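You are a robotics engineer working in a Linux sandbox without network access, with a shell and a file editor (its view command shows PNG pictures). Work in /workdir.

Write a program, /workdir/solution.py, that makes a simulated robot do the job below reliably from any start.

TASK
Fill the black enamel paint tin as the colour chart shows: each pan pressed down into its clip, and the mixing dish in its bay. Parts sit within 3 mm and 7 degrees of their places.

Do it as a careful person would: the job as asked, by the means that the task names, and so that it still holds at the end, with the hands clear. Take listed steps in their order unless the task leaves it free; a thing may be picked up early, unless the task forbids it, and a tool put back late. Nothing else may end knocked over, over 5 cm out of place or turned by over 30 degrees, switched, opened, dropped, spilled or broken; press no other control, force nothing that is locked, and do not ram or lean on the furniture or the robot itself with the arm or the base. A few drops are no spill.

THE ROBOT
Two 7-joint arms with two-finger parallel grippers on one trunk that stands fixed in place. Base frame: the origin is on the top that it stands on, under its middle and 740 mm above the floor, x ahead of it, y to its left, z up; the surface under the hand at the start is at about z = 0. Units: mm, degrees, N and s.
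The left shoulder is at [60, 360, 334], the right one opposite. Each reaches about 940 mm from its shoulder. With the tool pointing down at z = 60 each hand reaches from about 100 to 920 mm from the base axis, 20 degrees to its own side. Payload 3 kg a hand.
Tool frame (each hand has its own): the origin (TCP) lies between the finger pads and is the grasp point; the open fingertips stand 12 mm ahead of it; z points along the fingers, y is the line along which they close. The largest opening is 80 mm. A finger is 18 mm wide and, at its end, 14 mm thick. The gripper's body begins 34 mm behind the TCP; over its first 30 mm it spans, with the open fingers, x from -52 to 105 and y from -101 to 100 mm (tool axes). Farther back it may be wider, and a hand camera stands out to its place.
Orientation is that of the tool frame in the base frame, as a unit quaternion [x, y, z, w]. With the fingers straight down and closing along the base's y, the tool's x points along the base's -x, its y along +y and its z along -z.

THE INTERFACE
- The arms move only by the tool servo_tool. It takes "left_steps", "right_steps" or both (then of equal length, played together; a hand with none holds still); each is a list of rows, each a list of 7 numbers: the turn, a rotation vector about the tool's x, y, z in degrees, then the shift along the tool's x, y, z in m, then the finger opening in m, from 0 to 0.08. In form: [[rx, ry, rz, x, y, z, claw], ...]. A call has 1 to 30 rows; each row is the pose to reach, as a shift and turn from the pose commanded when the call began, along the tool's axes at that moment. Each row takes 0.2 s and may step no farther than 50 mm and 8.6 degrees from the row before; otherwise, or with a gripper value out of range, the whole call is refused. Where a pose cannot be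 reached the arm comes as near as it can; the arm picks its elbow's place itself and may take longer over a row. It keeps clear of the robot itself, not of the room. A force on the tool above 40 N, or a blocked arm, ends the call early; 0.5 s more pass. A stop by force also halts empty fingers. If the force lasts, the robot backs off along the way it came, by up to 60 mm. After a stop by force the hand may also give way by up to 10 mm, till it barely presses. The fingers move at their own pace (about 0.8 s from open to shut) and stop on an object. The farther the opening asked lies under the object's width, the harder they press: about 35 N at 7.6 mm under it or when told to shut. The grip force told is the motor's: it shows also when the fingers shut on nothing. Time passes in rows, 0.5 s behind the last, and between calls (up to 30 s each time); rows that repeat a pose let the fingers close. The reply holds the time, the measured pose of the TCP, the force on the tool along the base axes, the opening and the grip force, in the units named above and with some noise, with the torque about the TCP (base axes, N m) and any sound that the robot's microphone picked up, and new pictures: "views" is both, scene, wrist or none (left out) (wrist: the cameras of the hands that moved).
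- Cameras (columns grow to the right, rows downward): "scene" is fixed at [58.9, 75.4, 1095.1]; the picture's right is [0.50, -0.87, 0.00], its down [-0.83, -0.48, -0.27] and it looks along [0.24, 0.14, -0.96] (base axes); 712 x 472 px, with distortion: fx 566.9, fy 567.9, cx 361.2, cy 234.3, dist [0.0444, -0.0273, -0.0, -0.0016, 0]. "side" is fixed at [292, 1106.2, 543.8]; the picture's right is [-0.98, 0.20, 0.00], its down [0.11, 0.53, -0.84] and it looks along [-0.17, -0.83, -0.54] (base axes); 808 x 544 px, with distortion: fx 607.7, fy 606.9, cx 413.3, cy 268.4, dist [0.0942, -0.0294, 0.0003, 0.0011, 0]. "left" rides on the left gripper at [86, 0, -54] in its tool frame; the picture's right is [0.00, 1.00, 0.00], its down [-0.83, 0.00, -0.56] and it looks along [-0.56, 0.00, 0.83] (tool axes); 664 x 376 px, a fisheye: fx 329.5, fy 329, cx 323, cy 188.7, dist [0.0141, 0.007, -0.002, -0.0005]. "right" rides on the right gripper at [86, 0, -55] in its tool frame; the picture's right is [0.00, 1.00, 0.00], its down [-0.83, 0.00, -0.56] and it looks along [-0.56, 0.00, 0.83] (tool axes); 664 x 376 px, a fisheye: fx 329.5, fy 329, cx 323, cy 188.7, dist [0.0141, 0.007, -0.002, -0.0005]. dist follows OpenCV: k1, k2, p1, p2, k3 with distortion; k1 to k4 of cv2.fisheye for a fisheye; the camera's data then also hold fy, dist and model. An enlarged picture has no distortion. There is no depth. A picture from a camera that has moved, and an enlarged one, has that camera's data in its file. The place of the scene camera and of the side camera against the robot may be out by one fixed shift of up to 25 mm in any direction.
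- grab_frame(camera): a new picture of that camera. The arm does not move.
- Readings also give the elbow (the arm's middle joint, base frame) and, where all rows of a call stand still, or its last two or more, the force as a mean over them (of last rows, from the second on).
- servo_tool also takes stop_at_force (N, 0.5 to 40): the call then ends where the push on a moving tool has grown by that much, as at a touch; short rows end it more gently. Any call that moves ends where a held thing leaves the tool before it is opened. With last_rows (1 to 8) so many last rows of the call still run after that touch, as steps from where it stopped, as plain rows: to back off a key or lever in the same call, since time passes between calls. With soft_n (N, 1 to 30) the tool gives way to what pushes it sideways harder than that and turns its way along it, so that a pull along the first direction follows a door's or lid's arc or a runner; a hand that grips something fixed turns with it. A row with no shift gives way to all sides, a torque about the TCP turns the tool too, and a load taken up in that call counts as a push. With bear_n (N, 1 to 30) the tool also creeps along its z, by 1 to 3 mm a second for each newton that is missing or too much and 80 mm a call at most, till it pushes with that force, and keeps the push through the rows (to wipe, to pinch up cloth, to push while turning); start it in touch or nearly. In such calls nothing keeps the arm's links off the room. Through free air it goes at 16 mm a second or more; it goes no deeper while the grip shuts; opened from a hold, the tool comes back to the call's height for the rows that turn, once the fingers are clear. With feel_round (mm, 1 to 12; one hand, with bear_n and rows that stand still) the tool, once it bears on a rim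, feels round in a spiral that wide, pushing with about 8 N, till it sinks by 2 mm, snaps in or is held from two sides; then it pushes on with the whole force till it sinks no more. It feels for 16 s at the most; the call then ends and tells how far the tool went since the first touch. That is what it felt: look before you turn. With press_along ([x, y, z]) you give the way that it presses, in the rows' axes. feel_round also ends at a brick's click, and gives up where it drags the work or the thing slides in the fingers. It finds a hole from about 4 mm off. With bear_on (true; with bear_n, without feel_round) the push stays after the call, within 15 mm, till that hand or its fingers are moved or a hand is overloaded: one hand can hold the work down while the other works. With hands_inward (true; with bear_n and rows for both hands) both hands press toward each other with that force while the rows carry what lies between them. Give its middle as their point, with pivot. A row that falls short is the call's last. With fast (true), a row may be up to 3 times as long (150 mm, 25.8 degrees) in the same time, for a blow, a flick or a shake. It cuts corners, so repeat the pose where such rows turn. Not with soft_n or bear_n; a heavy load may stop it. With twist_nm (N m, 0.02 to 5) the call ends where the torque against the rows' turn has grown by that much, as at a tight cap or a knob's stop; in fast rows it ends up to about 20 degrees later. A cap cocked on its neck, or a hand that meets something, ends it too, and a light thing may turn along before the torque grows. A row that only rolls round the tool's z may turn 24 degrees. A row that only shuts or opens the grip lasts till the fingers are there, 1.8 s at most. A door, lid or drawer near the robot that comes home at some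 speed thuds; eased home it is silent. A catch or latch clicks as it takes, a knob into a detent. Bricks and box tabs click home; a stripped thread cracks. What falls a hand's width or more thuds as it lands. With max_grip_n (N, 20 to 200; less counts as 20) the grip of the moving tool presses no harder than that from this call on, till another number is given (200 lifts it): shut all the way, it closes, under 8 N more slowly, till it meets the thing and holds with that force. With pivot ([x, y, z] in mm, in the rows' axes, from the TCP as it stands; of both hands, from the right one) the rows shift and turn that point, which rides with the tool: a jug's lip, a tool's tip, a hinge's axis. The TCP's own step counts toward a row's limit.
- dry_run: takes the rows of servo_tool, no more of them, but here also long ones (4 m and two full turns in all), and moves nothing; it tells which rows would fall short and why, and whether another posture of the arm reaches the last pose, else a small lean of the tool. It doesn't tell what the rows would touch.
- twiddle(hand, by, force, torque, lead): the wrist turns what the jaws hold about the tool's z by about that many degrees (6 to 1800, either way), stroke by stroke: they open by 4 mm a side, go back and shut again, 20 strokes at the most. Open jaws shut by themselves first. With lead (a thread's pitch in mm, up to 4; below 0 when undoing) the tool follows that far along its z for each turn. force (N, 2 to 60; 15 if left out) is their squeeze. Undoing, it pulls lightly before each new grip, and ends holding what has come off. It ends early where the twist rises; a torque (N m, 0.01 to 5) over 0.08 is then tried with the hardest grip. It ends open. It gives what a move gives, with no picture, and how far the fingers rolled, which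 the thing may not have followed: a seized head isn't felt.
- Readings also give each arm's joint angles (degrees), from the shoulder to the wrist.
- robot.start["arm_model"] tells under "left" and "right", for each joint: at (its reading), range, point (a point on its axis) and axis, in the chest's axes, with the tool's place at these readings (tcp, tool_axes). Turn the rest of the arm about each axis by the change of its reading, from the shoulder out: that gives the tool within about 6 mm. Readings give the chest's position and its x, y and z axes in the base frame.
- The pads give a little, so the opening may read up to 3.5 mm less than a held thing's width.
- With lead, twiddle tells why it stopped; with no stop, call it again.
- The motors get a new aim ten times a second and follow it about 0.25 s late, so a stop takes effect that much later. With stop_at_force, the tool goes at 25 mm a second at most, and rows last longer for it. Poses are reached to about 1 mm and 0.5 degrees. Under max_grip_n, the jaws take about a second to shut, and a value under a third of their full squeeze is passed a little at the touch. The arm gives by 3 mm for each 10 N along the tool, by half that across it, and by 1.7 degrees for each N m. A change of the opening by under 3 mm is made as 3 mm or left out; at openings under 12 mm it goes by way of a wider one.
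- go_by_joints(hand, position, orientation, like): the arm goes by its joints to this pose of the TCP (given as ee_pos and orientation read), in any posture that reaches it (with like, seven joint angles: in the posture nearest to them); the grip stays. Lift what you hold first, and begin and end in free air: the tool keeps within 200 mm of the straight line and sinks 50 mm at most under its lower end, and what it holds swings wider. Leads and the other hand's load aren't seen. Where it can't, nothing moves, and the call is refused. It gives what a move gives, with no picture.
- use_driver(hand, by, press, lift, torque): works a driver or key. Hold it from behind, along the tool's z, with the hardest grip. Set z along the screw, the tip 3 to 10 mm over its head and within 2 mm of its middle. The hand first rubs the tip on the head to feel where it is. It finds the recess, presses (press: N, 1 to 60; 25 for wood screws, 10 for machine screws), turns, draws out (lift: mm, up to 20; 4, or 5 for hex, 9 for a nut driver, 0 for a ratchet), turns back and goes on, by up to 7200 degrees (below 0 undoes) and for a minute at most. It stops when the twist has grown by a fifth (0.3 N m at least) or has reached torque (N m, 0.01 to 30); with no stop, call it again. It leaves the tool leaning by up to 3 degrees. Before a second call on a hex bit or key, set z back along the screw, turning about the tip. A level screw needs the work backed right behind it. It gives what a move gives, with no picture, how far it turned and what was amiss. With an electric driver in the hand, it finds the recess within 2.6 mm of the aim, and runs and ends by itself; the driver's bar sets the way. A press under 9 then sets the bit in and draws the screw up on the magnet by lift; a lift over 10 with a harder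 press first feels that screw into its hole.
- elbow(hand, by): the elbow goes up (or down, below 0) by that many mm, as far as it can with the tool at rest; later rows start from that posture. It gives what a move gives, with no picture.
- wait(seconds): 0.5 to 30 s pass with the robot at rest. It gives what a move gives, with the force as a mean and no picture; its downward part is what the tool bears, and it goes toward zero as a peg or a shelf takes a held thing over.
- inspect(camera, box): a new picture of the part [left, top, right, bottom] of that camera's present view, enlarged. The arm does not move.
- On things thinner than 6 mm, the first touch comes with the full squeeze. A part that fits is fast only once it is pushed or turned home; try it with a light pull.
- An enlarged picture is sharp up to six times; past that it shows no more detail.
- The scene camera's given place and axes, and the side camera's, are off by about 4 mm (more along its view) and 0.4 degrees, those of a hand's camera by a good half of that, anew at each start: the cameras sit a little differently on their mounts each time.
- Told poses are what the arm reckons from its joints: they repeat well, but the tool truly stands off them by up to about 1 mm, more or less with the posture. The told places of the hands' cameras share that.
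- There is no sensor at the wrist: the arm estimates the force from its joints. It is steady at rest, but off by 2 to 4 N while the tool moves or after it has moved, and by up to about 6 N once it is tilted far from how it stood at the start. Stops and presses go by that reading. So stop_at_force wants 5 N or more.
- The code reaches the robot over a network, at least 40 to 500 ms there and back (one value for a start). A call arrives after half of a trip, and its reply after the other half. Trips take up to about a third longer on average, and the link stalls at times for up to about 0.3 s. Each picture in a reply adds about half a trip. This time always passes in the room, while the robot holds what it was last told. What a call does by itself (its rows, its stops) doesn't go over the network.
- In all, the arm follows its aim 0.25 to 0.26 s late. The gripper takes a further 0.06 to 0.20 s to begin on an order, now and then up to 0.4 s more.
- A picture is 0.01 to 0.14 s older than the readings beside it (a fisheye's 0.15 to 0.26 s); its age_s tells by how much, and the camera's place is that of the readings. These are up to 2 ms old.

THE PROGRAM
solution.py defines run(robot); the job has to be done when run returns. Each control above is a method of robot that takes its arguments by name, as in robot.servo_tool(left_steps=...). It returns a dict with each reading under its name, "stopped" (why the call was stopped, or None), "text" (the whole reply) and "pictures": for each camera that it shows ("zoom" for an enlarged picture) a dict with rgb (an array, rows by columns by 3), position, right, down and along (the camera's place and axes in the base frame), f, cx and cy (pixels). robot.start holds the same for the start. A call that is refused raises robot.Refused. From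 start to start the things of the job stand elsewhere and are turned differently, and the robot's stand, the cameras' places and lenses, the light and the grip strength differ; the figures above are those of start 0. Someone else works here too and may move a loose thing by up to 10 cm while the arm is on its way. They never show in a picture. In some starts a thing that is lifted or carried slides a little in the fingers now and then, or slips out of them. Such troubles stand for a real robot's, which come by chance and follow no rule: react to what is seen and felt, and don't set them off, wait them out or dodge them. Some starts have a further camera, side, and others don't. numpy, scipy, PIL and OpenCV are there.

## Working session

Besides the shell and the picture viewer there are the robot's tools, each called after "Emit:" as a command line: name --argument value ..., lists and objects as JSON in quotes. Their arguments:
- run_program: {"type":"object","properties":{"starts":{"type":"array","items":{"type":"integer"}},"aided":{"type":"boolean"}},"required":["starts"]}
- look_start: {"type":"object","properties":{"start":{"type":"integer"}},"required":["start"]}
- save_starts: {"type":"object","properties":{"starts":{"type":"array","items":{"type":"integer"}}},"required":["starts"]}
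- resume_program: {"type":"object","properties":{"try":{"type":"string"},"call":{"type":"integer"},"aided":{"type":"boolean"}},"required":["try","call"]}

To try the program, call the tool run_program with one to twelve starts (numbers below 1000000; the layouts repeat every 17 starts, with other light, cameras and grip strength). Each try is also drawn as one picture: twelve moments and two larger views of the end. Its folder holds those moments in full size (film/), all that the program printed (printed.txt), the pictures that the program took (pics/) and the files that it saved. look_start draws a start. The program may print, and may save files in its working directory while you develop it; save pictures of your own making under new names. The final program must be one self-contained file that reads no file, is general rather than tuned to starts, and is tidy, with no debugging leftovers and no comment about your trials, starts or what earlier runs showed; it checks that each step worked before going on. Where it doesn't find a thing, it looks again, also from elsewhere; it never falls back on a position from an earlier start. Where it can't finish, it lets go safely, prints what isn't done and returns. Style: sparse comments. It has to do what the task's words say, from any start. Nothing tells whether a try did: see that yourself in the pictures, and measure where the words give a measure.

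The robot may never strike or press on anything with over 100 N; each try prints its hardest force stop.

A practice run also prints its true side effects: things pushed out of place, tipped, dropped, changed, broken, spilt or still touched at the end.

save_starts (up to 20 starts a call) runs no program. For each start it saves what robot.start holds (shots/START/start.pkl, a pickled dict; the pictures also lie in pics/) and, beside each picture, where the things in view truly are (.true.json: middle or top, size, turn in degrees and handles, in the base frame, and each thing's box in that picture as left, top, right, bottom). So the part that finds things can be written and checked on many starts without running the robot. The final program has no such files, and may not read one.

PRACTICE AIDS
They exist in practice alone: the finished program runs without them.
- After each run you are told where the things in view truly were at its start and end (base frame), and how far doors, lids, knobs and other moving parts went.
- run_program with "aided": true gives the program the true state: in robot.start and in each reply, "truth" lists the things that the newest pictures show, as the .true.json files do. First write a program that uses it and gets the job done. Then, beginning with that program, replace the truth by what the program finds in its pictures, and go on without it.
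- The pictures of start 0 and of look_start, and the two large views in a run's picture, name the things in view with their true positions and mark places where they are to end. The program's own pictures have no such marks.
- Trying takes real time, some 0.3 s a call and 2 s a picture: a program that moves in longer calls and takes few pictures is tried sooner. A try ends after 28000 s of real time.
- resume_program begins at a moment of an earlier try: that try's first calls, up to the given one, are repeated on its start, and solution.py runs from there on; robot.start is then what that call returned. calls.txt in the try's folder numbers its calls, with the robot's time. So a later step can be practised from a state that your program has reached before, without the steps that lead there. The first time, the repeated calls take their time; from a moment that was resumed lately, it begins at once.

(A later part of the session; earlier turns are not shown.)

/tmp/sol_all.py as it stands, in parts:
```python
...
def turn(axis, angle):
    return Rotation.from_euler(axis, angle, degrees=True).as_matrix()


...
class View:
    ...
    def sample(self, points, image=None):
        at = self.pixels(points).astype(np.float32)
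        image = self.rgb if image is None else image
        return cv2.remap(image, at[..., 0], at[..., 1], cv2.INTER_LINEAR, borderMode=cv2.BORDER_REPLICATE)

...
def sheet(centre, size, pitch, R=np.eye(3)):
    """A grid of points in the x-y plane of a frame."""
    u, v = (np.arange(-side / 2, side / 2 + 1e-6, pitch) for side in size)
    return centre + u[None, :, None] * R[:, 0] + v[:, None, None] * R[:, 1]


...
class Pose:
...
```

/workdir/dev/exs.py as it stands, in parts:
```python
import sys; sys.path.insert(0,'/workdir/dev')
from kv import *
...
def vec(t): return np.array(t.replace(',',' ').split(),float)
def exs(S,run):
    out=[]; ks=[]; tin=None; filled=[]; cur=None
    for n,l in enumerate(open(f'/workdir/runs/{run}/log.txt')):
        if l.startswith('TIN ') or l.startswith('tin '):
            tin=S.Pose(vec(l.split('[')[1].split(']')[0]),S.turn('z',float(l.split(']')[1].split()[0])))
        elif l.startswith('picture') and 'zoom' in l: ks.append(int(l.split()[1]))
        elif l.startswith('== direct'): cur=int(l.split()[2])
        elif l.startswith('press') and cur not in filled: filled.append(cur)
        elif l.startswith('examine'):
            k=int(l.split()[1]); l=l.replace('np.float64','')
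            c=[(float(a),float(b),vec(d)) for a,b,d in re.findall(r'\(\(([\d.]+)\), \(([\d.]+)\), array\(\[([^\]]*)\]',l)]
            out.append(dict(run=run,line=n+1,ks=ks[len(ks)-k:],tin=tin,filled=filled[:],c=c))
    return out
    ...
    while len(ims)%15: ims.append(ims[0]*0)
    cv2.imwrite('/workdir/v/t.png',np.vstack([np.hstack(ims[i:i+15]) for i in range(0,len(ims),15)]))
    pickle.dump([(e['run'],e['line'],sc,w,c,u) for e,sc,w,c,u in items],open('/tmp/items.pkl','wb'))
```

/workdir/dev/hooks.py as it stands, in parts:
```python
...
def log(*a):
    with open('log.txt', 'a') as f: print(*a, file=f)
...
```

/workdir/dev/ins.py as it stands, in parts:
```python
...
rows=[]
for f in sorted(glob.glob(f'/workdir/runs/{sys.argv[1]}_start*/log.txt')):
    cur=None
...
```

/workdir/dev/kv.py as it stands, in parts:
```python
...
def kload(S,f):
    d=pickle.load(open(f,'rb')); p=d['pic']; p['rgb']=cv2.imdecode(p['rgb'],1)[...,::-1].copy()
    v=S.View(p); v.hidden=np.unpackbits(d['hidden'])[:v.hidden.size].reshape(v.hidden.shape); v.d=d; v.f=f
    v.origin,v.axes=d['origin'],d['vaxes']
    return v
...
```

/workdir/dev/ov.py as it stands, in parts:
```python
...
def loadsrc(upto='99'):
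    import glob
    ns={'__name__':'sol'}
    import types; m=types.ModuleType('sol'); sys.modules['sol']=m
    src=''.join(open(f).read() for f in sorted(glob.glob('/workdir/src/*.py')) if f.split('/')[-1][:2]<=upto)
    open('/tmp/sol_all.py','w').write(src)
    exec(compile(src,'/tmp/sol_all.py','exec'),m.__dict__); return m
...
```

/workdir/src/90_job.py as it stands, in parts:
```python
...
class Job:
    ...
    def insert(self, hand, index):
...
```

Emit:
run_program --starts '[63,80,79,65,70,54,51,47,60,50,38,40]'

```text
start 63: the program ran to its end; ended at 1065 s after 601 calls; force stops 0; side effects: none; picture: runs/025_start63/film.png
truly, at the start (base frame, mm): black enamel paint tin middle [279.0, 264.0, 11.0], turned -84.0 degrees; lemon watercolour pan middle [171.0, 358.0, 6.0], turned -160.0 degrees; orange watercolour pan middle [225.0, 457.0, 12.0], turned -15.0 degrees; scarlet watercolour pan middle [76.0, -63.0, 6.0], turned 154.0 degrees; rose watercolour pan middle [78.0, 637.0, 6.0], turned 52.0 degrees; violet watercolour pan middle [482.0, 70.0, 6.0], turned 24.0 degrees; cobalt watercolour pan middle [346.0, -173.0, 6.0], turned -91.0 degrees; sky watercolour pan middle [197.0, -164.0, 6.0], turned -10.0 degrees; teal watercolour pan middle [389.0, 556.0, 6.0], turned -2.0 degrees; lime watercolour pan middle [238.0, 556.0, 12.0], turned -35.0 degrees; forest watercolour pan middle [36.0, 231.0, 6.0], turned 82.0 degrees; ochre watercolour pan middle [321.0, 464.0, 12.0], turned -13.0 degrees; sienna watercolour pan middle [293.0, 691.0, 6.0], turned 100.0 degrees; maroon watercolour pan middle [526.0, 87.0, 6.0], turned 178.0 degrees; grey watercolour pan middle [374.0, 628.0, 6.0], turned 171.0 degrees; black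 watercolour pan middle [275.0, -199.0, 6.0], turned -78.0 degrees
truly, at the end (base frame, mm): black enamel paint tin middle [279.0, 264.0, 11.0], turned -84.0 degrees; lemon watercolour pan middle [292.0, 374.0, 14.0], turned 96.0 degrees; orange watercolour pan middle [294.0, 351.0, 14.0], turned -84.0 degrees; scarlet watercolour pan middle [297.0, 329.0, 14.0], turned 96.0 degrees; rose watercolour pan middle [299.0, 307.0, 14.0], turned -84.0 degrees; violet watercolour pan middle [302.0, 285.0, 14.0], turned 96.0 degrees; cobalt watercolour pan middle [304.0, 262.0, 14.0], turned 96.0 degrees; sky watercolour pan middle [307.0, 240.0, 14.0], turned 96.0 degrees; teal watercolour pan middle [309.0, 218.0, 14.0], turned -84.0 degrees; lime watercolour pan middle [242.0, 369.0, 14.0], turned -84.0 degrees; forest watercolour pan middle [245.0, 346.0, 14.0], turned -84.0 degrees; ochre watercolour pan middle [247.0, 324.0, 14.0], turned -84.0 degrees; sienna watercolour pan middle [249.0, 302.0, 14.0], turned -84.0 degrees; maroon watercolour pan middle [252.0, 280.0, 14.0], turned 96.0 degrees; grey watercolour pan middle [255.0, 257.0, 14.0], turned 96.0 degrees; black watercolour pan middle [257.0, 235.0, 14.0], turned 96.0 degrees
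The tin is filled as the chart shows.

start 80: the program ran to its end; ended at 934 s after 606 calls; force stops 0; side effects: none; picture: runs/025_start80/film.png
truly, at the start (base frame, mm): black enamel paint tin middle [279.0, 264.0, 11.0], turned -84.0 degrees; lemon watercolour pan middle [171.0, 358.0, 6.0], turned -160.0 degrees; orange watercolour pan middle [225.0, 457.0, 12.0], turned -15.0 degrees; scarlet watercolour pan middle [76.0, -63.0, 6.0], turned 154.0 degrees; rose watercolour pan middle [78.0, 637.0, 6.0], turned 52.0 degrees; violet watercolour pan middle [482.0, 70.0, 6.0], turned 24.0 degrees; cobalt watercolour pan middle [346.0, -173.0, 6.0], turned -91.0 degrees; sky watercolour pan middle [197.0, -164.0, 6.0], turned -10.0 degrees; teal watercolour pan middle [389.0, 556.0, 6.0], turned -2.0 degrees; lime watercolour pan middle [238.0, 556.0, 12.0], turned -35.0 degrees; forest watercolour pan middle [36.0, 231.0, 6.0], turned 82.0 degrees; ochre watercolour pan middle [321.0, 464.0, 12.0], turned -13.0 degrees; sienna watercolour pan middle [293.0, 691.0, 6.0], turned 100.0 degrees; maroon watercolour pan middle [526.0, 87.0, 6.0], turned 178.0 degrees; grey watercolour pan middle [374.0, 628.0, 6.0], turned 171.0 degrees; black watercolour pan middle [275.0, -199.0, 6.0], turned -78.0 degrees
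truly, at the end (base frame, mm): black enamel paint tin middle [278.0, 264.0, 11.0], turned -83.0 degrees; lemon watercolour pan middle [291.0, 374.0, 14.0], turned 97.0 degrees; orange watercolour pan middle [293.0, 352.0, 14.0], turned -83.0 degrees; scarlet watercolour pan middle [296.0, 330.0, 14.0], turned 97.0 degrees; rose watercolour pan middle [298.0, 308.0, 14.0], turned -83.0 degrees; violet watercolour pan middle [301.0, 285.0, 14.0], turned 97.0 degrees; cobalt watercolour pan middle [304.0, 263.0, 14.0], turned 97.0 degrees; sky watercolour pan middle [306.0, 240.0, 14.0], turned 97.0 degrees; teal watercolour pan middle [309.0, 218.0, 14.0], turned -83.0 degrees; lime watercolour pan middle [241.0, 370.0, 14.0], turned -83.0 degrees; forest watercolour pan middle [243.0, 347.0, 14.0], turned -83.0 degrees; ochre watercolour pan middle [246.0, 325.0, 14.0], turned -83.0 degrees; sienna watercolour pan middle [248.0, 303.0, 14.0], turned -83.0 degrees; maroon watercolour pan middle [251.0, 280.0, 14.0], turned 97.0 degrees; grey watercolour pan middle [254.0, 258.0, 14.0], turned 97.0 degrees; black watercolour pan middle [256.0, 235.0, 14.0], turned 97.0 degrees
The tin is filled as the chart shows.

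start 79: the program ran to its end; ended at 842 s after 576 calls; force stops 1, the hardest at 40 N; side effects: none; picture: runs/025_start79/film.png
truly, at the start (base frame, mm): black enamel paint tin middle [295.0, 62.0, 11.0], turned -92.0 degrees; lemon watercolour pan middle [139.0, 433.0, 6.0], turned -9.0 degrees; orange watercolour pan middle [466.0, 317.0, 6.0], turned -41.0 degrees; scarlet watercolour pan middle [344.0, -287.0, 12.0], turned -18.0 degrees; rose watercolour pan middle [387.0, 304.0, 6.0], turned 131.0 degrees; violet watercolour pan middle [442.0, -172.0, 6.0], turned 31.0 degrees; cobalt watercolour pan middle [249.0, -221.0, 12.0], turned 28.0 degrees; sky watercolour pan middle [300.0, -367.0, 6.0], turned 139.0 degrees; teal watercolour pan middle [247.0, 323.0, 12.0], turned -13.0 degrees; lime watercolour pan middle [269.0, 477.0, 6.0], turned 129.0 degrees; forest watercolour pan middle [181.0, 110.0, 6.0], turned 122.0 degrees; ochre watercolour pan middle [279.0, 248.0, 12.0], turned -94.0 degrees; sienna watercolour pan middle [78.0, 141.0, 6.0], turned 118.0 degrees; maroon watercolour pan middle [453.0, -107.0, 6.0], turned 78.0 degrees; grey watercolour pan middle [391.0, 249.0, 6.0], turned 150.0 degrees; black watercolour pan middle [225.0, -406.0, 6.0], turned -5.0 degrees
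truly, at the end (base frame, mm): black enamel paint tin middle [296.0, 62.0, 11.0], turned -92.0 degrees; lemon watercolour pan middle [325.0, 170.0, 14.0], turned -92.0 degrees; orange watercolour pan middle [324.0, 147.0, 14.0], turned -92.0 degrees; scarlet watercolour pan middle [323.0, 124.0, 14.0], turned -92.0 degrees; rose watercolour pan middle [322.0, 102.0, 14.0], turned 88.0 degrees; violet watercolour pan middle [321.0, 80.0, 14.0], turned 88.0 degrees; cobalt watercolour pan middle [321.0, 57.0, 14.0], turned 88.0 degrees; sky watercolour pan middle [320.0, 35.0, 14.0], turned 88.0 degrees; teal watercolour pan middle [319.0, 12.0, 14.0], turned -92.0 degrees; lime watercolour pan middle [275.0, 171.0, 14.0], turned 88.0 degrees; forest watercolour pan middle [274.0, 149.0, 14.0], turned 88.0 degrees; ochre watercolour pan middle [273.0, 127.0, 14.0], turned -92.0 degrees; sienna watercolour pan middle [272.0, 104.0, 14.0], turned 88.0 degrees; maroon watercolour pan middle [271.0, 81.0, 14.0], turned 88.0 degrees; grey watercolour pan middle [270.0, 58.0, 14.0], turned 88.0 degrees; black watercolour pan middle [270.0, 36.0, 14.0], turned -92.0 degrees
The tin is filled as the chart shows.

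start 65: the program ran to its end; ended at 1053 s after 702 calls; force stops 0; side effects: none; picture: runs/025_start65/film.png
truly, at the start (base frame, mm): black enamel paint tin middle [292.0, 357.0, 11.0], turned -78.0 degrees; lemon watercolour pan middle [164.0, 286.0, 6.0], turned 176.0 degrees; orange watercolour pan middle [393.0, 590.0, 6.0], turned -109.0 degrees; scarlet watercolour pan middle [444.0, 129.0, 6.0], turned 1.0 degrees; rose watercolour pan middle [394.0, 541.0, 6.0], turned -81.0 degrees; violet watercolour pan middle [574.0, 79.0, 6.0], turned -54.0 degrees; cobalt watercolour pan middle [277.0, -37.0, 6.0], turned -8.0 degrees; sky watercolour pan middle [326.0, 31.0, 12.0], turned -112.0 degrees; teal watercolour pan middle [353.0, 763.0, 6.0], turned 18.0 degrees; lime watercolour pan middle [130.0, 544.0, 6.0], turned -82.0 degrees; forest watercolour pan middle [336.0, 177.0, 12.0], turned 75.0 degrees; ochre watercolour pan middle [431.0, 648.0, 6.0], turned 140.0 degrees; sienna watercolour pan middle [322.0, 632.0, 12.0], turned -164.0 degrees; maroon watercolour pan middle [246.0, 163.0, 12.0], turned -101.0 degrees; grey watercolour pan middle [22.0, 696.0, 6.0], turned -84.0 degrees; black watercolour pan middle [401.0, -50.0, 6.0], turned -123.0 degrees
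truly, at the end (base frame, mm): black enamel paint tin middle [291.0, 358.0, 11.0], turned -78.0 degrees; lemon watercolour pan middle [292.0, 469.0, 14.0], turned 102.0 degrees; orange watercolour pan middle [297.0, 448.0, 14.0], turned 102.0 degrees; scarlet watercolour pan middle [302.0, 425.0, 14.0], turned -78.0 degrees; rose watercolour pan middle [306.0, 404.0, 14.0], turned 102.0 degrees; violet watercolour pan middle [311.0, 382.0, 14.0], turned -78.0 degrees; cobalt watercolour pan middle [316.0, 360.0, 14.0], turned -78.0 degrees; sky watercolour pan middle [321.0, 338.0, 14.0], turned -78.0 degrees; teal watercolour pan middle [326.0, 316.0, 14.0], turned 102.0 degrees; lime watercolour pan middle [243.0, 459.0, 14.0], turned -78.0 degrees; forest watercolour pan middle [248.0, 437.0, 14.0], turned -78.0 degrees; ochre watercolour pan middle [253.0, 415.0, 14.0], turned -78.0 degrees; sienna watercolour pan middle [257.0, 394.0, 14.0], turned -78.0 degrees; maroon watercolour pan middle [262.0, 372.0, 14.0], turned 102.0 degrees; grey watercolour pan middle [267.0, 350.0, 14.0], turned 102.0 degrees; black watercolour pan middle [272.0, 328.0, 14.0], turned -78.0 degrees
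The tin is filled as the chart shows.

start 70: the program ran to its end; ended at 1131 s after 652 calls; force stops 1, the hardest at 40 N; side effects: none; picture: runs/025_start70/film.png
truly, at the start (base frame, mm): black enamel paint tin middle [273.0, 160.0, 11.0], turned -89.0 degrees; lemon watercolour pan middle [401.0, 548.0, 6.0], turned 1.0 degrees; orange watercolour pan middle [76.0, 468.0, 6.0], turned -76.0 degrees; scarlet watercolour pan middle [263.0, -131.0, 12.0], turned 26.0 degrees; rose watercolour pan middle [236.0, 499.0, 12.0], turned -103.0 degrees; violet watercolour pan middle [84.0, 104.0, 6.0], turned -73.0 degrees; cobalt watercolour pan middle [288.0, -55.0, 12.0], turned 151.0 degrees; sky watercolour pan middle [246.0, -23.0, 12.0], turned -95.0 degrees; teal watercolour pan middle [158.0, 102.0, 6.0], turned 9.0 degrees; lime watercolour pan middle [408.0, 342.0, 6.0], turned -137.0 degrees; forest watercolour pan middle [79.0, 36.0, 6.0], turned 87.0 degrees; ochre watercolour pan middle [113.0, 237.0, 6.0], turned -6.0 degrees; sienna watercolour pan middle [408.0, 400.0, 6.0], turned -10.0 degrees; maroon watercolour pan middle [180.0, -224.0, 6.0], turned -166.0 degrees; grey watercolour pan middle [305.0, 568.0, 6.0], turned -79.0 degrees; black watercolour pan middle [85.0, -49.0, 6.0], turned -37.0 degrees
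truly, at the end (base frame, mm): black enamel paint tin middle [274.0, 160.0, 11.0], turned -89.0 degrees; lemon watercolour pan middle [297.0, 268.0, 14.0], turned 91.0 degrees; orange watercolour pan middle [298.0, 246.0, 14.0], turned 91.0 degrees; scarlet watercolour pan middle [298.0, 223.0, 14.0], turned 91.0 degrees; rose watercolour pan middle [298.0, 201.0, 14.0], turned 91.0 degrees; violet watercolour pan middle [299.0, 178.0, 14.0], turned -89.0 degrees; cobalt watercolour pan middle [299.0, 156.0, 14.0], turned 91.0 degrees; sky watercolour pan middle [299.0, 133.0, 14.0], turned -89.0 degrees; teal watercolour pan middle [300.0, 112.0, 14.0], turned -89.0 degrees; lime watercolour pan middle [247.0, 268.0, 14.0], turned -89.0 degrees; forest watercolour pan middle [248.0, 245.0, 14.0], turned 91.0 degrees; ochre watercolour pan middle [248.0, 223.0, 14.0], turned -89.0 degrees; sienna watercolour pan middle [248.0, 200.0, 14.0], turned -89.0 degrees; maroon watercolour pan middle [249.0, 178.0, 14.0], turned 91.0 degrees; grey watercolour pan middle [249.0, 156.0, 14.0], turned -89.0 degrees; black watercolour pan middle [249.0, 133.0, 14.0], turned -89.0 degrees
The tin is filled as the chart shows.

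start 54: the program ran to its end; ended at 985 s after 625 calls; force stops 0; side effects: none; picture: runs/025_start54/film.png
truly, at the start (base frame, mm): black enamel paint tin middle [314.0, 67.0, 11.0], turned -168.0 degrees; lemon watercolour pan middle [449.0, 229.0, 6.0], turned -123.0 degrees; orange watercolour pan middle [441.0, 460.0, 6.0], turned -3.0 degrees; scarlet watercolour pan middle [315.0, -328.0, 6.0], turned -34.0 degrees; rose watercolour pan middle [513.0, 351.0, 6.0], turned -62.0 degrees; violet watercolour pan middle [440.0, -179.0, 6.0], turned 8.0 degrees; cobalt watercolour pan middle [404.0, -318.0, 6.0], turned -113.0 degrees; sky watercolour pan middle [296.0, -238.0, 12.0], turned -29.0 degrees; teal watercolour pan middle [251.0, 334.0, 12.0], turned 70.0 degrees; lime watercolour pan middle [164.0, 442.0, 6.0], turned -43.0 degrees; forest watercolour pan middle [293.0, -161.0, 12.0], turned -167.0 degrees; ochre watercolour pan middle [265.0, 489.0, 6.0], turned 80.0 degrees; sienna watercolour pan middle [351.0, 348.0, 12.0], turned -10.0 degrees; maroon watercolour pan middle [108.0, -103.0, 6.0], turned -152.0 degrees; grey watercolour pan middle [189.0, 387.0, 6.0], turned 140.0 degrees; black watercolour pan middle [169.0, -69.0, 6.0], turned 42.0 degrees
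truly, at the end (base frame, mm): black enamel paint tin middle [314.0, 67.0, 11.0], turned -168.0 degrees; lemon watercolour pan middle [425.0, 66.0, 14.0], turned -168.0 degrees; orange watercolour pan middle [404.0, 61.0, 14.0], turned 12.0 degrees; scarlet watercolour pan middle [381.0, 56.0, 14.0], turned 12.0 degrees; rose watercolour pan middle [359.0, 51.0, 14.0], turned -168.0 degrees; violet watercolour pan middle [338.0, 47.0, 14.0], turned 12.0 degrees; cobalt watercolour pan middle [316.0, 42.0, 14.0], turned -168.0 degrees; sky watercolour pan middle [294.0, 37.0, 14.0], turned 12.0 degrees; teal watercolour pan middle [272.0, 32.0, 14.0], turned 12.0 degrees; lime watercolour pan middle [414.0, 115.0, 14.0], turned -168.0 degrees; forest watercolour pan middle [392.0, 110.0, 14.0], turned 12.0 degrees; ochre watercolour pan middle [371.0, 105.0, 14.0], turned 12.0 degrees; sienna watercolour pan middle [349.0, 100.0, 14.0], turned 12.0 degrees; maroon watercolour pan middle [327.0, 96.0, 14.0], turned -168.0 degrees; grey watercolour pan middle [305.0, 91.0, 14.0], turned -168.0 degrees; black watercolour pan middle [283.0, 86.0, 14.0], turned -168.0 degrees
The tin is filled as the chart shows.

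start 51: the program ran to its end; ended at 1020 s after 589 calls; force stops 0; side effects: none; picture: runs/025_start51/film.png
truly, at the start (base frame, mm): black enamel paint tin middle [301.0, 264.0, 11.0], turned -97.0 degrees; lemon watercolour pan middle [371.0, 437.0, 6.0], turned -129.0 degrees; orange watercolour pan middle [387.0, 541.0, 6.0], turned 117.0 degrees; scarlet watercolour pan middle [348.0, 63.0, 12.0], turned -91.0 degrees; rose watercolour pan middle [382.0, 592.0, 6.0], turned -86.0 degrees; violet watercolour pan middle [226.0, -80.0, 12.0], turned -26.0 degrees; cobalt watercolour pan middle [174.0, -173.0, 6.0], turned -64.0 degrees; sky watercolour pan middle [448.0, 95.0, 6.0], turned -129.0 degrees; teal watercolour pan middle [108.0, 605.0, 6.0], turned -154.0 degrees; lime watercolour pan middle [236.0, 562.0, 12.0], turned -33.0 degrees; forest watercolour pan middle [537.0, -60.0, 6.0], turned -81.0 degrees; ochre watercolour pan middle [258.0, 679.0, 6.0], turned 36.0 degrees; sienna watercolour pan middle [422.0, 441.0, 6.0], turned -78.0 degrees; maroon watercolour pan middle [83.0, -21.0, 6.0], turned -144.0 degrees; grey watercolour pan middle [229.0, 507.0, 12.0], turned -160.0 degrees; black watercolour pan middle [270.0, -196.0, 6.0], turned -174.0 degrees
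truly, at the end (base frame, mm): black enamel paint tin middle [302.0, 264.0, 11.0], turned -97.0 degrees; lemon watercolour pan middle [341.0, 369.0, 14.0], turned -97.0 degrees; orange watercolour pan middle [338.0, 347.0, 14.0], turned 83.0 degrees; scarlet watercolour pan middle [335.0, 324.0, 14.0], turned -97.0 degrees; rose watercolour pan middle [332.0, 302.0, 14.0], turned 83.0 degrees; violet watercolour pan middle [329.0, 280.0, 14.0], turned 83.0 degrees; cobalt watercolour pan middle [326.0, 257.0, 14.0], turned -97.0 degrees; sky watercolour pan middle [323.0, 235.0, 14.0], turned -97.0 degrees; teal watercolour pan middle [320.0, 212.0, 14.0], turned 83.0 degrees; lime watercolour pan middle [291.0, 376.0, 14.0], turned 83.0 degrees; forest watercolour pan middle [288.0, 353.0, 14.0], turned -97.0 degrees; ochre watercolour pan middle [285.0, 330.0, 14.0], turned 83.0 degrees; sienna watercolour pan middle [282.0, 308.0, 14.0], turned -97.0 degrees; maroon watercolour pan middle [279.0, 287.0, 14.0], turned 83.0 degrees; grey watercolour pan middle [276.0, 264.0, 14.0], turned 83.0 degrees; black watercolour pan middle [273.0, 241.0, 14.0], turned 83.0 degrees
The tin is filled as the chart shows.

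start 47: the program ran to its end; ended at 833 s after 567 calls; force stops 1, the hardest at 40 N; side effects: none; picture: runs/025_start47/film.png
truly, at the start (base frame, mm): black enamel paint tin middle [280.0, 147.0, 11.0], turned -90.0 degrees; lemon watercolour pan middle [372.0, 324.0, 6.0], turned -160.0 degrees; orange watercolour pan middle [384.0, 468.0, 6.0], turned 99.0 degrees; scarlet watercolour pan middle [91.0, -122.0, 6.0], turned -175.0 degrees; rose watercolour pan middle [244.0, 410.0, 12.0], turned -31.0 degrees; violet watercolour pan middle [389.0, -266.0, 6.0], turned 125.0 degrees; cobalt watercolour pan middle [303.0, -108.0, 12.0], turned 72.0 degrees; sky watercolour pan middle [179.0, -264.0, 6.0], turned 170.0 degrees; teal watercolour pan middle [260.0, 573.0, 6.0], turned -101.0 degrees; lime watercolour pan middle [435.0, 373.0, 6.0], turned 171.0 degrees; forest watercolour pan middle [256.0, -25.0, 12.0], turned -8.0 degrees; ochre watercolour pan middle [331.0, 549.0, 6.0], turned 9.0 degrees; sienna watercolour pan middle [107.0, 214.0, 6.0], turned 99.0 degrees; maroon watercolour pan middle [247.0, -133.0, 12.0], turned 0.0 degrees; grey watercolour pan middle [255.0, 351.0, 12.0], turned -64.0 degrees; black watercolour pan middle [73.0, -178.0, 6.0], turned -148.0 degrees
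truly, at the end (base frame, mm): black enamel paint tin middle [280.0, 147.0, 11.0], turned -90.0 degrees; lemon watercolour pan middle [305.0, 256.0, 14.0], turned -90.0 degrees; orange watercolour pan middle [305.0, 233.0, 14.0], turned -90.0 degrees; scarlet watercolour pan middle [305.0, 210.0, 14.0], turned 90.0 degrees; rose watercolour pan middle [305.0, 188.0, 14.0], turned -90.0 degrees; violet watercolour pan middle [305.0, 165.0, 14.0], turned -90.0 degrees; cobalt watercolour pan middle [306.0, 143.0, 14.0], turned 90.0 degrees; sky watercolour pan middle [306.0, 121.0, 14.0], turned 90.0 degrees; teal watercolour pan middle [306.0, 98.0, 14.0], turned 90.0 degrees; lime watercolour pan middle [255.0, 255.0, 14.0], turned -90.0 degrees; forest watercolour pan middle [255.0, 233.0, 14.0], turned 90.0 degrees; ochre watercolour pan middle [255.0, 210.0, 14.0], turned -90.0 degrees; sienna watercolour pan middle [255.0, 187.0, 14.0], turned 90.0 degrees; maroon watercolour pan middle [255.0, 166.0, 14.0], turned -90.0 degrees; grey watercolour pan middle [255.0, 143.0, 14.0], turned -90.0 degrees; black watercolour pan middle [256.0, 121.0, 14.0], turned 90.0 degrees
The tin is filled as the chart shows.

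start 60: the program ran to its end; ended at 869 s after 573 calls; force stops 0; side effects: none; picture: runs/025_start60/film.png
truly, at the start (base frame, mm): black enamel paint tin middle [310.0, 264.0, 11.0], turned -91.0 degrees; lemon watercolour pan middle [294.0, 507.0, 12.0], turned 6.0 degrees; orange watercolour pan middle [270.0, 679.0, 6.0], turned 164.0 degrees; scarlet watercolour pan middle [229.0, 29.0, 12.0], turned 82.0 degrees; rose watercolour pan middle [191.0, 218.0, 6.0], turned -121.0 degrees; violet watercolour pan middle [100.0, 106.0, 6.0], turned 95.0 degrees; cobalt watercolour pan middle [315.0, -1.0, 12.0], turned -153.0 degrees; sky watercolour pan middle [93.0, 8.0, 6.0], turned 28.0 degrees; teal watercolour pan middle [380.0, 515.0, 6.0], turned -33.0 degrees; lime watercolour pan middle [376.0, 447.0, 6.0], turned 13.0 degrees; forest watercolour pan middle [473.0, 66.0, 6.0], turned 28.0 degrees; ochre watercolour pan middle [481.0, 658.0, 6.0], turned -85.0 degrees; sienna watercolour pan middle [211.0, 522.0, 12.0], turned -15.0 degrees; maroon watercolour pan middle [400.0, -25.0, 12.0], turned 56.0 degrees; grey watercolour pan middle [298.0, 598.0, 12.0], turned 16.0 degrees; black watercolour pan middle [230.0, -24.0, 12.0], turned 169.0 degrees
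truly, at the end (base frame, mm): black enamel paint tin middle [310.0, 264.0, 11.0], turned -90.0 degrees; lemon watercolour pan middle [335.0, 373.0, 14.0], turned 90.0 degrees; orange watercolour pan middle [335.0, 350.0, 14.0], turned -90.0 degrees; scarlet watercolour pan middle [335.0, 327.0, 14.0], turned 90.0 degrees; rose watercolour pan middle [335.0, 305.0, 14.0], turned -90.0 degrees; violet watercolour pan middle [335.0, 283.0, 14.0], turned 90.0 degrees; cobalt watercolour pan middle [335.0, 260.0, 14.0], turned 90.0 degrees; sky watercolour pan middle [334.0, 237.0, 14.0], turned -90.0 degrees; teal watercolour pan middle [334.0, 215.0, 14.0], turned -90.0 degrees; lime watercolour pan middle [285.0, 373.0, 14.0], turned 90.0 degrees; forest watercolour pan middle [285.0, 351.0, 14.0], turned 90.0 degrees; ochre watercolour pan middle [285.0, 328.0, 14.0], turned -90.0 degrees; sienna watercolour pan middle [285.0, 305.0, 14.0], turned -90.0 degrees; maroon watercolour pan middle [285.0, 283.0, 14.0], turned 90.0 degrees; grey watercolour pan middle [284.0, 260.0, 14.0], turned -90.0 degrees; black watercolour pan middle [284.0, 238.0, 14.0], turned -90.0 degrees
The tin is filled as the chart shows.

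start 50: the program ran to its end; ended at 861 s after 543 calls; force stops 0; side effects: none; picture: runs/025_start50/film.png
truly, at the start (base frame, mm): black enamel paint tin middle [361.0, 123.0, 11.0], turned -3.0 degrees; lemon watercolour pan middle [217.0, 337.0, 12.0], turned -116.0 degrees; orange watercolour pan middle [330.0, 586.0, 6.0], turned 25.0 degrees; scarlet watercolour pan middle [270.0, -178.0, 12.0], turned 7.0 degrees; rose watercolour pan middle [472.0, 387.0, 6.0], turned 9.0 degrees; violet watercolour pan middle [409.0, -261.0, 6.0], turned -46.0 degrees; cobalt watercolour pan middle [350.0, -299.0, 6.0], turned -147.0 degrees; sky watercolour pan middle [459.0, -36.0, 6.0], turned 71.0 degrees; teal watercolour pan middle [371.0, 357.0, 6.0], turned 101.0 degrees; lime watercolour pan middle [261.0, 384.0, 12.0], turned -121.0 degrees; forest watercolour pan middle [101.0, -194.0, 6.0], turned -144.0 degrees; ochre watercolour pan middle [396.0, 494.0, 6.0], turned 121.0 degrees; sienna watercolour pan middle [253.0, 545.0, 6.0], turned -105.0 degrees; maroon watercolour pan middle [103.0, 56.0, 6.0], turned -158.0 degrees; grey watercolour pan middle [229.0, 492.0, 6.0], turned 116.0 degrees; black watercolour pan middle [268.0, -104.0, 12.0], turned -3.0 degrees
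truly, at the end (base frame, mm): black enamel paint tin middle [362.0, 124.0, 11.0], turned -3.0 degrees; lemon watercolour pan middle [255.0, 155.0, 14.0], turned 177.0 degrees; orange watercolour pan middle [277.0, 153.0, 14.0], turned 177.0 degrees; scarlet watercolour pan middle [299.0, 152.0, 14.0], turned -3.0 degrees; rose watercolour pan middle [322.0, 151.0, 14.0], turned -3.0 degrees; violet watercolour pan middle [345.0, 150.0, 14.0], turned 177.0 degrees; cobalt watercolour pan middle [366.0, 149.0, 14.0], turned 177.0 degrees; sky watercolour pan middle [390.0, 148.0, 14.0], turned 177.0 degrees; teal watercolour pan middle [412.0, 146.0, 14.0], turned 177.0 degrees; lime watercolour pan middle [252.0, 105.0, 14.0], turned 177.0 degrees; forest watercolour pan middle [275.0, 103.0, 14.0], turned 177.0 degrees; ochre watercolour pan middle [297.0, 102.0, 14.0], turned 177.0 degrees; sienna watercolour pan middle [320.0, 101.0, 14.0], turned 177.0 degrees; maroon watercolour pan middle [342.0, 100.0, 14.0], turned 177.0 degrees; grey watercolour pan middle [365.0, 99.0, 14.0], turned -3.0 degrees; black watercolour pan middle [386.0, 98.0, 14.0], turned -3.0 degrees
The tin is filled as the chart shows.

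start 38: the program ran to its end; ended at 839 s after 565 calls; force stops 0; side effects: none; picture: runs/025_start38/film.png
truly, at the start (base frame, mm): black enamel paint tin middle [363.0, 17.0, 11.0], turned 7.0 degrees; lemon watercolour pan middle [477.0, 325.0, 6.0], turned 1.0 degrees; orange watercolour pan middle [110.0, 222.0, 6.0], turned -52.0 degrees; scarlet watercolour pan middle [310.0, -278.0, 12.0], turned 83.0 degrees; rose watercolour pan middle [397.0, 467.0, 6.0], turned 24.0 degrees; violet watercolour pan middle [369.0, -392.0, 6.0], turned 174.0 degrees; cobalt watercolour pan middle [243.0, -180.0, 12.0], turned -93.0 degrees; sky watercolour pan middle [469.0, -130.0, 6.0], turned -107.0 degrees; teal watercolour pan middle [317.0, 238.0, 12.0], turned -179.0 degrees; lime watercolour pan middle [264.0, 344.0, 12.0], turned -45.0 degrees; forest watercolour pan middle [178.0, -153.0, 6.0], turned 6.0 degrees; ochre watercolour pan middle [423.0, 312.0, 6.0], turned -150.0 degrees; sienna watercolour pan middle [410.0, 387.0, 6.0], turned -40.0 degrees; maroon watercolour pan middle [319.0, -229.0, 12.0], turned 17.0 degrees; grey watercolour pan middle [250.0, 492.0, 6.0], turned 81.0 degrees; black watercolour pan middle [147.0, 145.0, 6.0], turned -111.0 degrees
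truly, at the end (base frame, mm): black enamel paint tin middle [363.0, 18.0, 11.0], turned 6.0 degrees; lemon watercolour pan middle [252.0, 30.0, 14.0], turned 6.0 degrees; orange watercolour pan middle [275.0, 33.0, 14.0], turned 6.0 degrees; scarlet watercolour pan middle [297.0, 36.0, 14.0], turned -174.0 degrees; rose watercolour pan middle [320.0, 38.0, 14.0], turned -174.0 degrees; violet watercolour pan middle [342.0, 41.0, 14.0], turned -174.0 degrees; cobalt watercolour pan middle [364.0, 43.0, 14.0], turned 6.0 degrees; sky watercolour pan middle [387.0, 46.0, 14.0], turned 6.0 degrees; teal watercolour pan middle [408.0, 48.0, 14.0], turned -174.0 degrees; lime watercolour pan middle [258.0, -19.0, 14.0], turned 6.0 degrees; forest watercolour pan middle [280.0, -17.0, 14.0], turned 6.0 degrees; ochre watercolour pan middle [303.0, -14.0, 14.0], turned -174.0 degrees; sienna watercolour pan middle [324.0, -12.0, 14.0], turned 6.0 degrees; maroon watercolour pan middle [348.0, -9.0, 14.0], turned 6.0 degrees; grey watercolour pan middle [369.0, -7.0, 14.0], turned -174.0 degrees; black watercolour pan middle [392.0, -4.0, 14.0], turned -174.0 degrees
The tin is filled as the chart shows.

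start 40: the program ran to its end; ended at 787 s after 555 calls; force stops 0; side effects: none; picture: runs/025_start40/film.png
truly, at the start (base frame, mm): black enamel paint tin middle [300.0, 202.0, 11.0], turned 165.0 degrees; lemon watercolour pan middle [406.0, 564.0, 6.0], turned 149.0 degrees; orange watercolour pan middle [419.0, 501.0, 6.0], turned 90.0 degrees; scarlet watercolour pan middle [283.0, -100.0, 12.0], turned 1.0 degrees; rose watercolour pan middle [339.0, 548.0, 6.0], turned -84.0 degrees; violet watercolour pan middle [252.0, -155.0, 12.0], turned 35.0 degrees; cobalt watercolour pan middle [362.0, -269.0, 6.0], turned -171.0 degrees; sky watercolour pan middle [158.0, -244.0, 6.0], turned -176.0 degrees; teal watercolour pan middle [249.0, 563.0, 6.0], turned 5.0 degrees; lime watercolour pan middle [121.0, 519.0, 6.0], turned 52.0 degrees; forest watercolour pan middle [181.0, -101.0, 6.0], turned 177.0 degrees; ochre watercolour pan middle [290.0, 500.0, 12.0], turned -165.0 degrees; sienna watercolour pan middle [419.0, 387.0, 6.0], turned -124.0 degrees; maroon watercolour pan middle [95.0, -145.0, 6.0], turned -156.0 degrees; grey watercolour pan middle [477.0, 303.0, 6.0], turned 20.0 degrees; black watercolour pan middle [467.0, 58.0, 6.0], turned 66.0 degrees
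truly, at the end (base frame, mm): black enamel paint tin middle [301.0, 202.0, 11.0], turned 165.0 degrees; lemon watercolour pan middle [400.0, 150.0, 14.0], turned 165.0 degrees; orange watercolour pan middle [377.0, 156.0, 14.0], turned -15.0 degrees; scarlet watercolour pan middle [355.0, 162.0, 14.0], turned -15.0 degrees; rose watercolour pan middle [334.0, 167.0, 14.0], turned 165.0 degrees; violet watercolour pan middle [312.0, 173.0, 14.0], turned 165.0 degrees; cobalt watercolour pan middle [290.0, 179.0, 14.0], turned 165.0 degrees; sky watercolour pan middle [269.0, 185.0, 14.0], turned 165.0 degrees; teal watercolour pan middle [247.0, 191.0, 14.0], turned 165.0 degrees; lime watercolour pan middle [412.0, 198.0, 14.0], turned -15.0 degrees; forest watercolour pan middle [391.0, 204.0, 14.0], turned 165.0 degrees; ochre watercolour pan middle [369.0, 210.0, 14.0], turned 165.0 degrees; sienna watercolour pan middle [347.0, 216.0, 14.0], turned 165.0 degrees; maroon watercolour pan middle [326.0, 222.0, 14.0], turned 165.0 degrees; grey watercolour pan middle [304.0, 228.0, 14.0], turned -15.0 degrees; black watercolour pan middle [282.0, 233.0, 14.0], turned 165.0 degrees
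The tin is filled as the chart shows.
```

```bash
cd /workdir && cat > dev/final.py <<'E'
import sys; sys.path.insert(0,'/workdir/dev')
from exs import *
S=loadsrc('40'); ims=[]
for r in sorted(glob.glob(f'/workdir/runs/{sys.argv[1]}_start*'),key=lambda r:int(r.split('start')[1])):
    L=open(r+'/log.txt').read().split('\n'); t=[l for l in L if l.startswith('tin ')][-1]
    tin=S.Pose(vec(t.split('[')[1].split(']')[0]),S.turn('z',float(t.split(']')[1].split()[0])))
    v=kload(S,sorted(glob.glob(r+'/k*.pkl'))[-1])
    im=v.sample(S.sheet(tin.centre+[0,0,20],(280,140),0.6,tin.R))[::-1,:,::-1].copy(); cv2.putText(im,r.split('_')[-1],(3,14),0,.5,(0,0,255),2); ims.append(im)
while len(ims)%3: ims.append(ims[0]*0)
cv2.imwrite('/workdir/v/t.png',np.vstack([np.hstack(ims[i:i+3]) for i in range(0,len(ims),3)]))
E
python3 dev/final.py 025; for r in runs/025_*; do echo "--- $r"; grep -n -E "TROUBLE|no route|no view|== (slide|press|roll|stage)|examine|SHORT|check dish" $r/log.txt | grep -v ":dry" | sed 's/np.float64//g; s/array//g; s/np.int64//g; s/Grasp([^[]*) //; s/Touch([^[]*) //; s/[()]//g; s/\.,/,/g; s/  */ /g; s/TROUBLE/T/' | cut -c1-70 | tr '\n' '|'; echo; done
```

```text
--- runs/025_start38
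543:T there is no room for the fingers|556:T there is no room for the fingers|604:== stage 4 left 5 [ 368.4 -392.1 0. ] [ 280. -190. 0.]|688:check dish [-0.9 0.2 0. ] 26 0.71|
--- runs/025_start40
523:== stage 7 left 12 [248.6 561.9 0. ] [280. 390. 0.]|582:== stage 15 right 9 [ 443.9 -123.4 0. ] [460. 50. 0.]|667:check dish [-0.1 0.8 0. ] 26 0.71|
--- runs/025_start47
571:== stage 10 left 9 [330.8 548.9 -0. ] [260. 390. 0.]|646:T the part was lost|685:check dish [-0.8 -0.1 0. ] 26 0.64|
--- runs/025_start50
77:T the part is not where it was|572:== stage 0 right 6 [216.5 337.4 6. ] [160. 190. 0.]|661:check dish [0.8 0. 0. ] 26 0.68|
--- runs/025_start51
259:T the right arm was stopped: stopped right hand: the held thing le|571:== slide 6 left 3 [446.9 94.5 0. ] [452. 81. 0.]|622:== stage 14 left 3 [ 268.8 -197.1 0. ] [280. 10. 0.]|710:check dish [-0.7 -0.6 0. ] 26 0.7|
--- runs/025_start54
174:T there is no room for the fingers|406:== stage 0 left 2 [447.4 228.3 0. ] [420. 210. 0.]|458:== stage 2 left 4 [ 313. -330.8 0. ] [ 300. -230. 0.]|508:== stage 9 left 2 [ 293.3 -158.6 6. ] [ 300. -190. 0.]|558:== slide 13 right 20 [187.5 385.7 0. ] [199. 376. 0.]|609:== slide 15 left 22 [ 87.4 -239. 0. ] [ 87. -224. 0.]|661:== stage 8 left 26 [164.6 441.1 0. ] [300. 270. 0.]|749:check dish [-1.3 0.1 0. ] 26 0.67|
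--- runs/025_start60
347:T there is no room for the fingers|362:T there is no room for the fingers|379:T there is no room for the fingers|427:T there is no room for the fingers|706:check dish [ 0.3 -0. 0. ] 26 0.74|
--- runs/025_start63
515:== slide 0 right 29 [170.3 356.6 0. ] [183. 283. 0.]|572:== stage 12 right 3 [524.8 85.7 0. ] [480. 70. 0.]|626:== stage 9 right 17 [ 37.2 231. 0. ] [160. 150. 0.]|715:check dish [-1.2 0.7 0. ] 26 0.73|
--- runs/025_start65
302:T there is no way to get there|547:SHORT [ 0.1 0.1 20.6]|549:T something lies in the place|591:T the place is out of reach|720:== slide 0 right 19 [163.2 285.5 0. ] [176. 277. 0.]|739:== stage 0 right 9 [175. 276.4 0. ] [180. 270. 0.]|835:check dish [-0.6 -0. 0. ] 26 0.7|
--- runs/025_start70
465:== stage 0 left 3 [401.2 547.2 0. ] [400. 410. 0.]|519:== stage 9 right 16 [80.1 34.7 -0. ] [140. 150. 0.]|574:== stage 10 right 20 [112.7 236. 0. ] [140. 210. 0.]|582:T there is no room for the fingers|590:== slide 10 right 15 [113.8 235.4 0. ] [126. 227. 0.]|608:== stage 10 right 5 [126.2 226.9 0. ] [140. 210. 0.]|623:T the part was lost|631:== stage 10 right 20 [127.6 230.1 0. ] [140. 210. 0.]|689:== slide 1 left 45 [ 75.9 468.2 0. ] [168. 517. 0.]|784:check dish [0.4 0.4 0. ] 26 0.7|
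--- runs/025_start79
492:== stage 12 left 4 [ 453.1 -106. 0. ] [ 440. -130. 0.]|543:== slide 14 left 29 [ 224.3 -405.2 0. ] [ 227. -375. 0.]|595:== stage 0 left 45 [138.1 434.1 0. ] [280. 310. 0.]|693:check dish [-0.7 0.8 0. ] 26 0.63|
--- runs/025_start80
450:T the part is not where it was|524:== slide 0 right 27 [171.2 358.1 0. ] [184. 285. 0.]|581:== stage 12 right 2 [524.8 86.5 0. ] [480. 70. 0.]|635:== stage 9 right 15 [ 36.8 230. 0. ] [160. 150. 0.]|725:check dish [-1. -0.2 0. ] 26 0.66|
```

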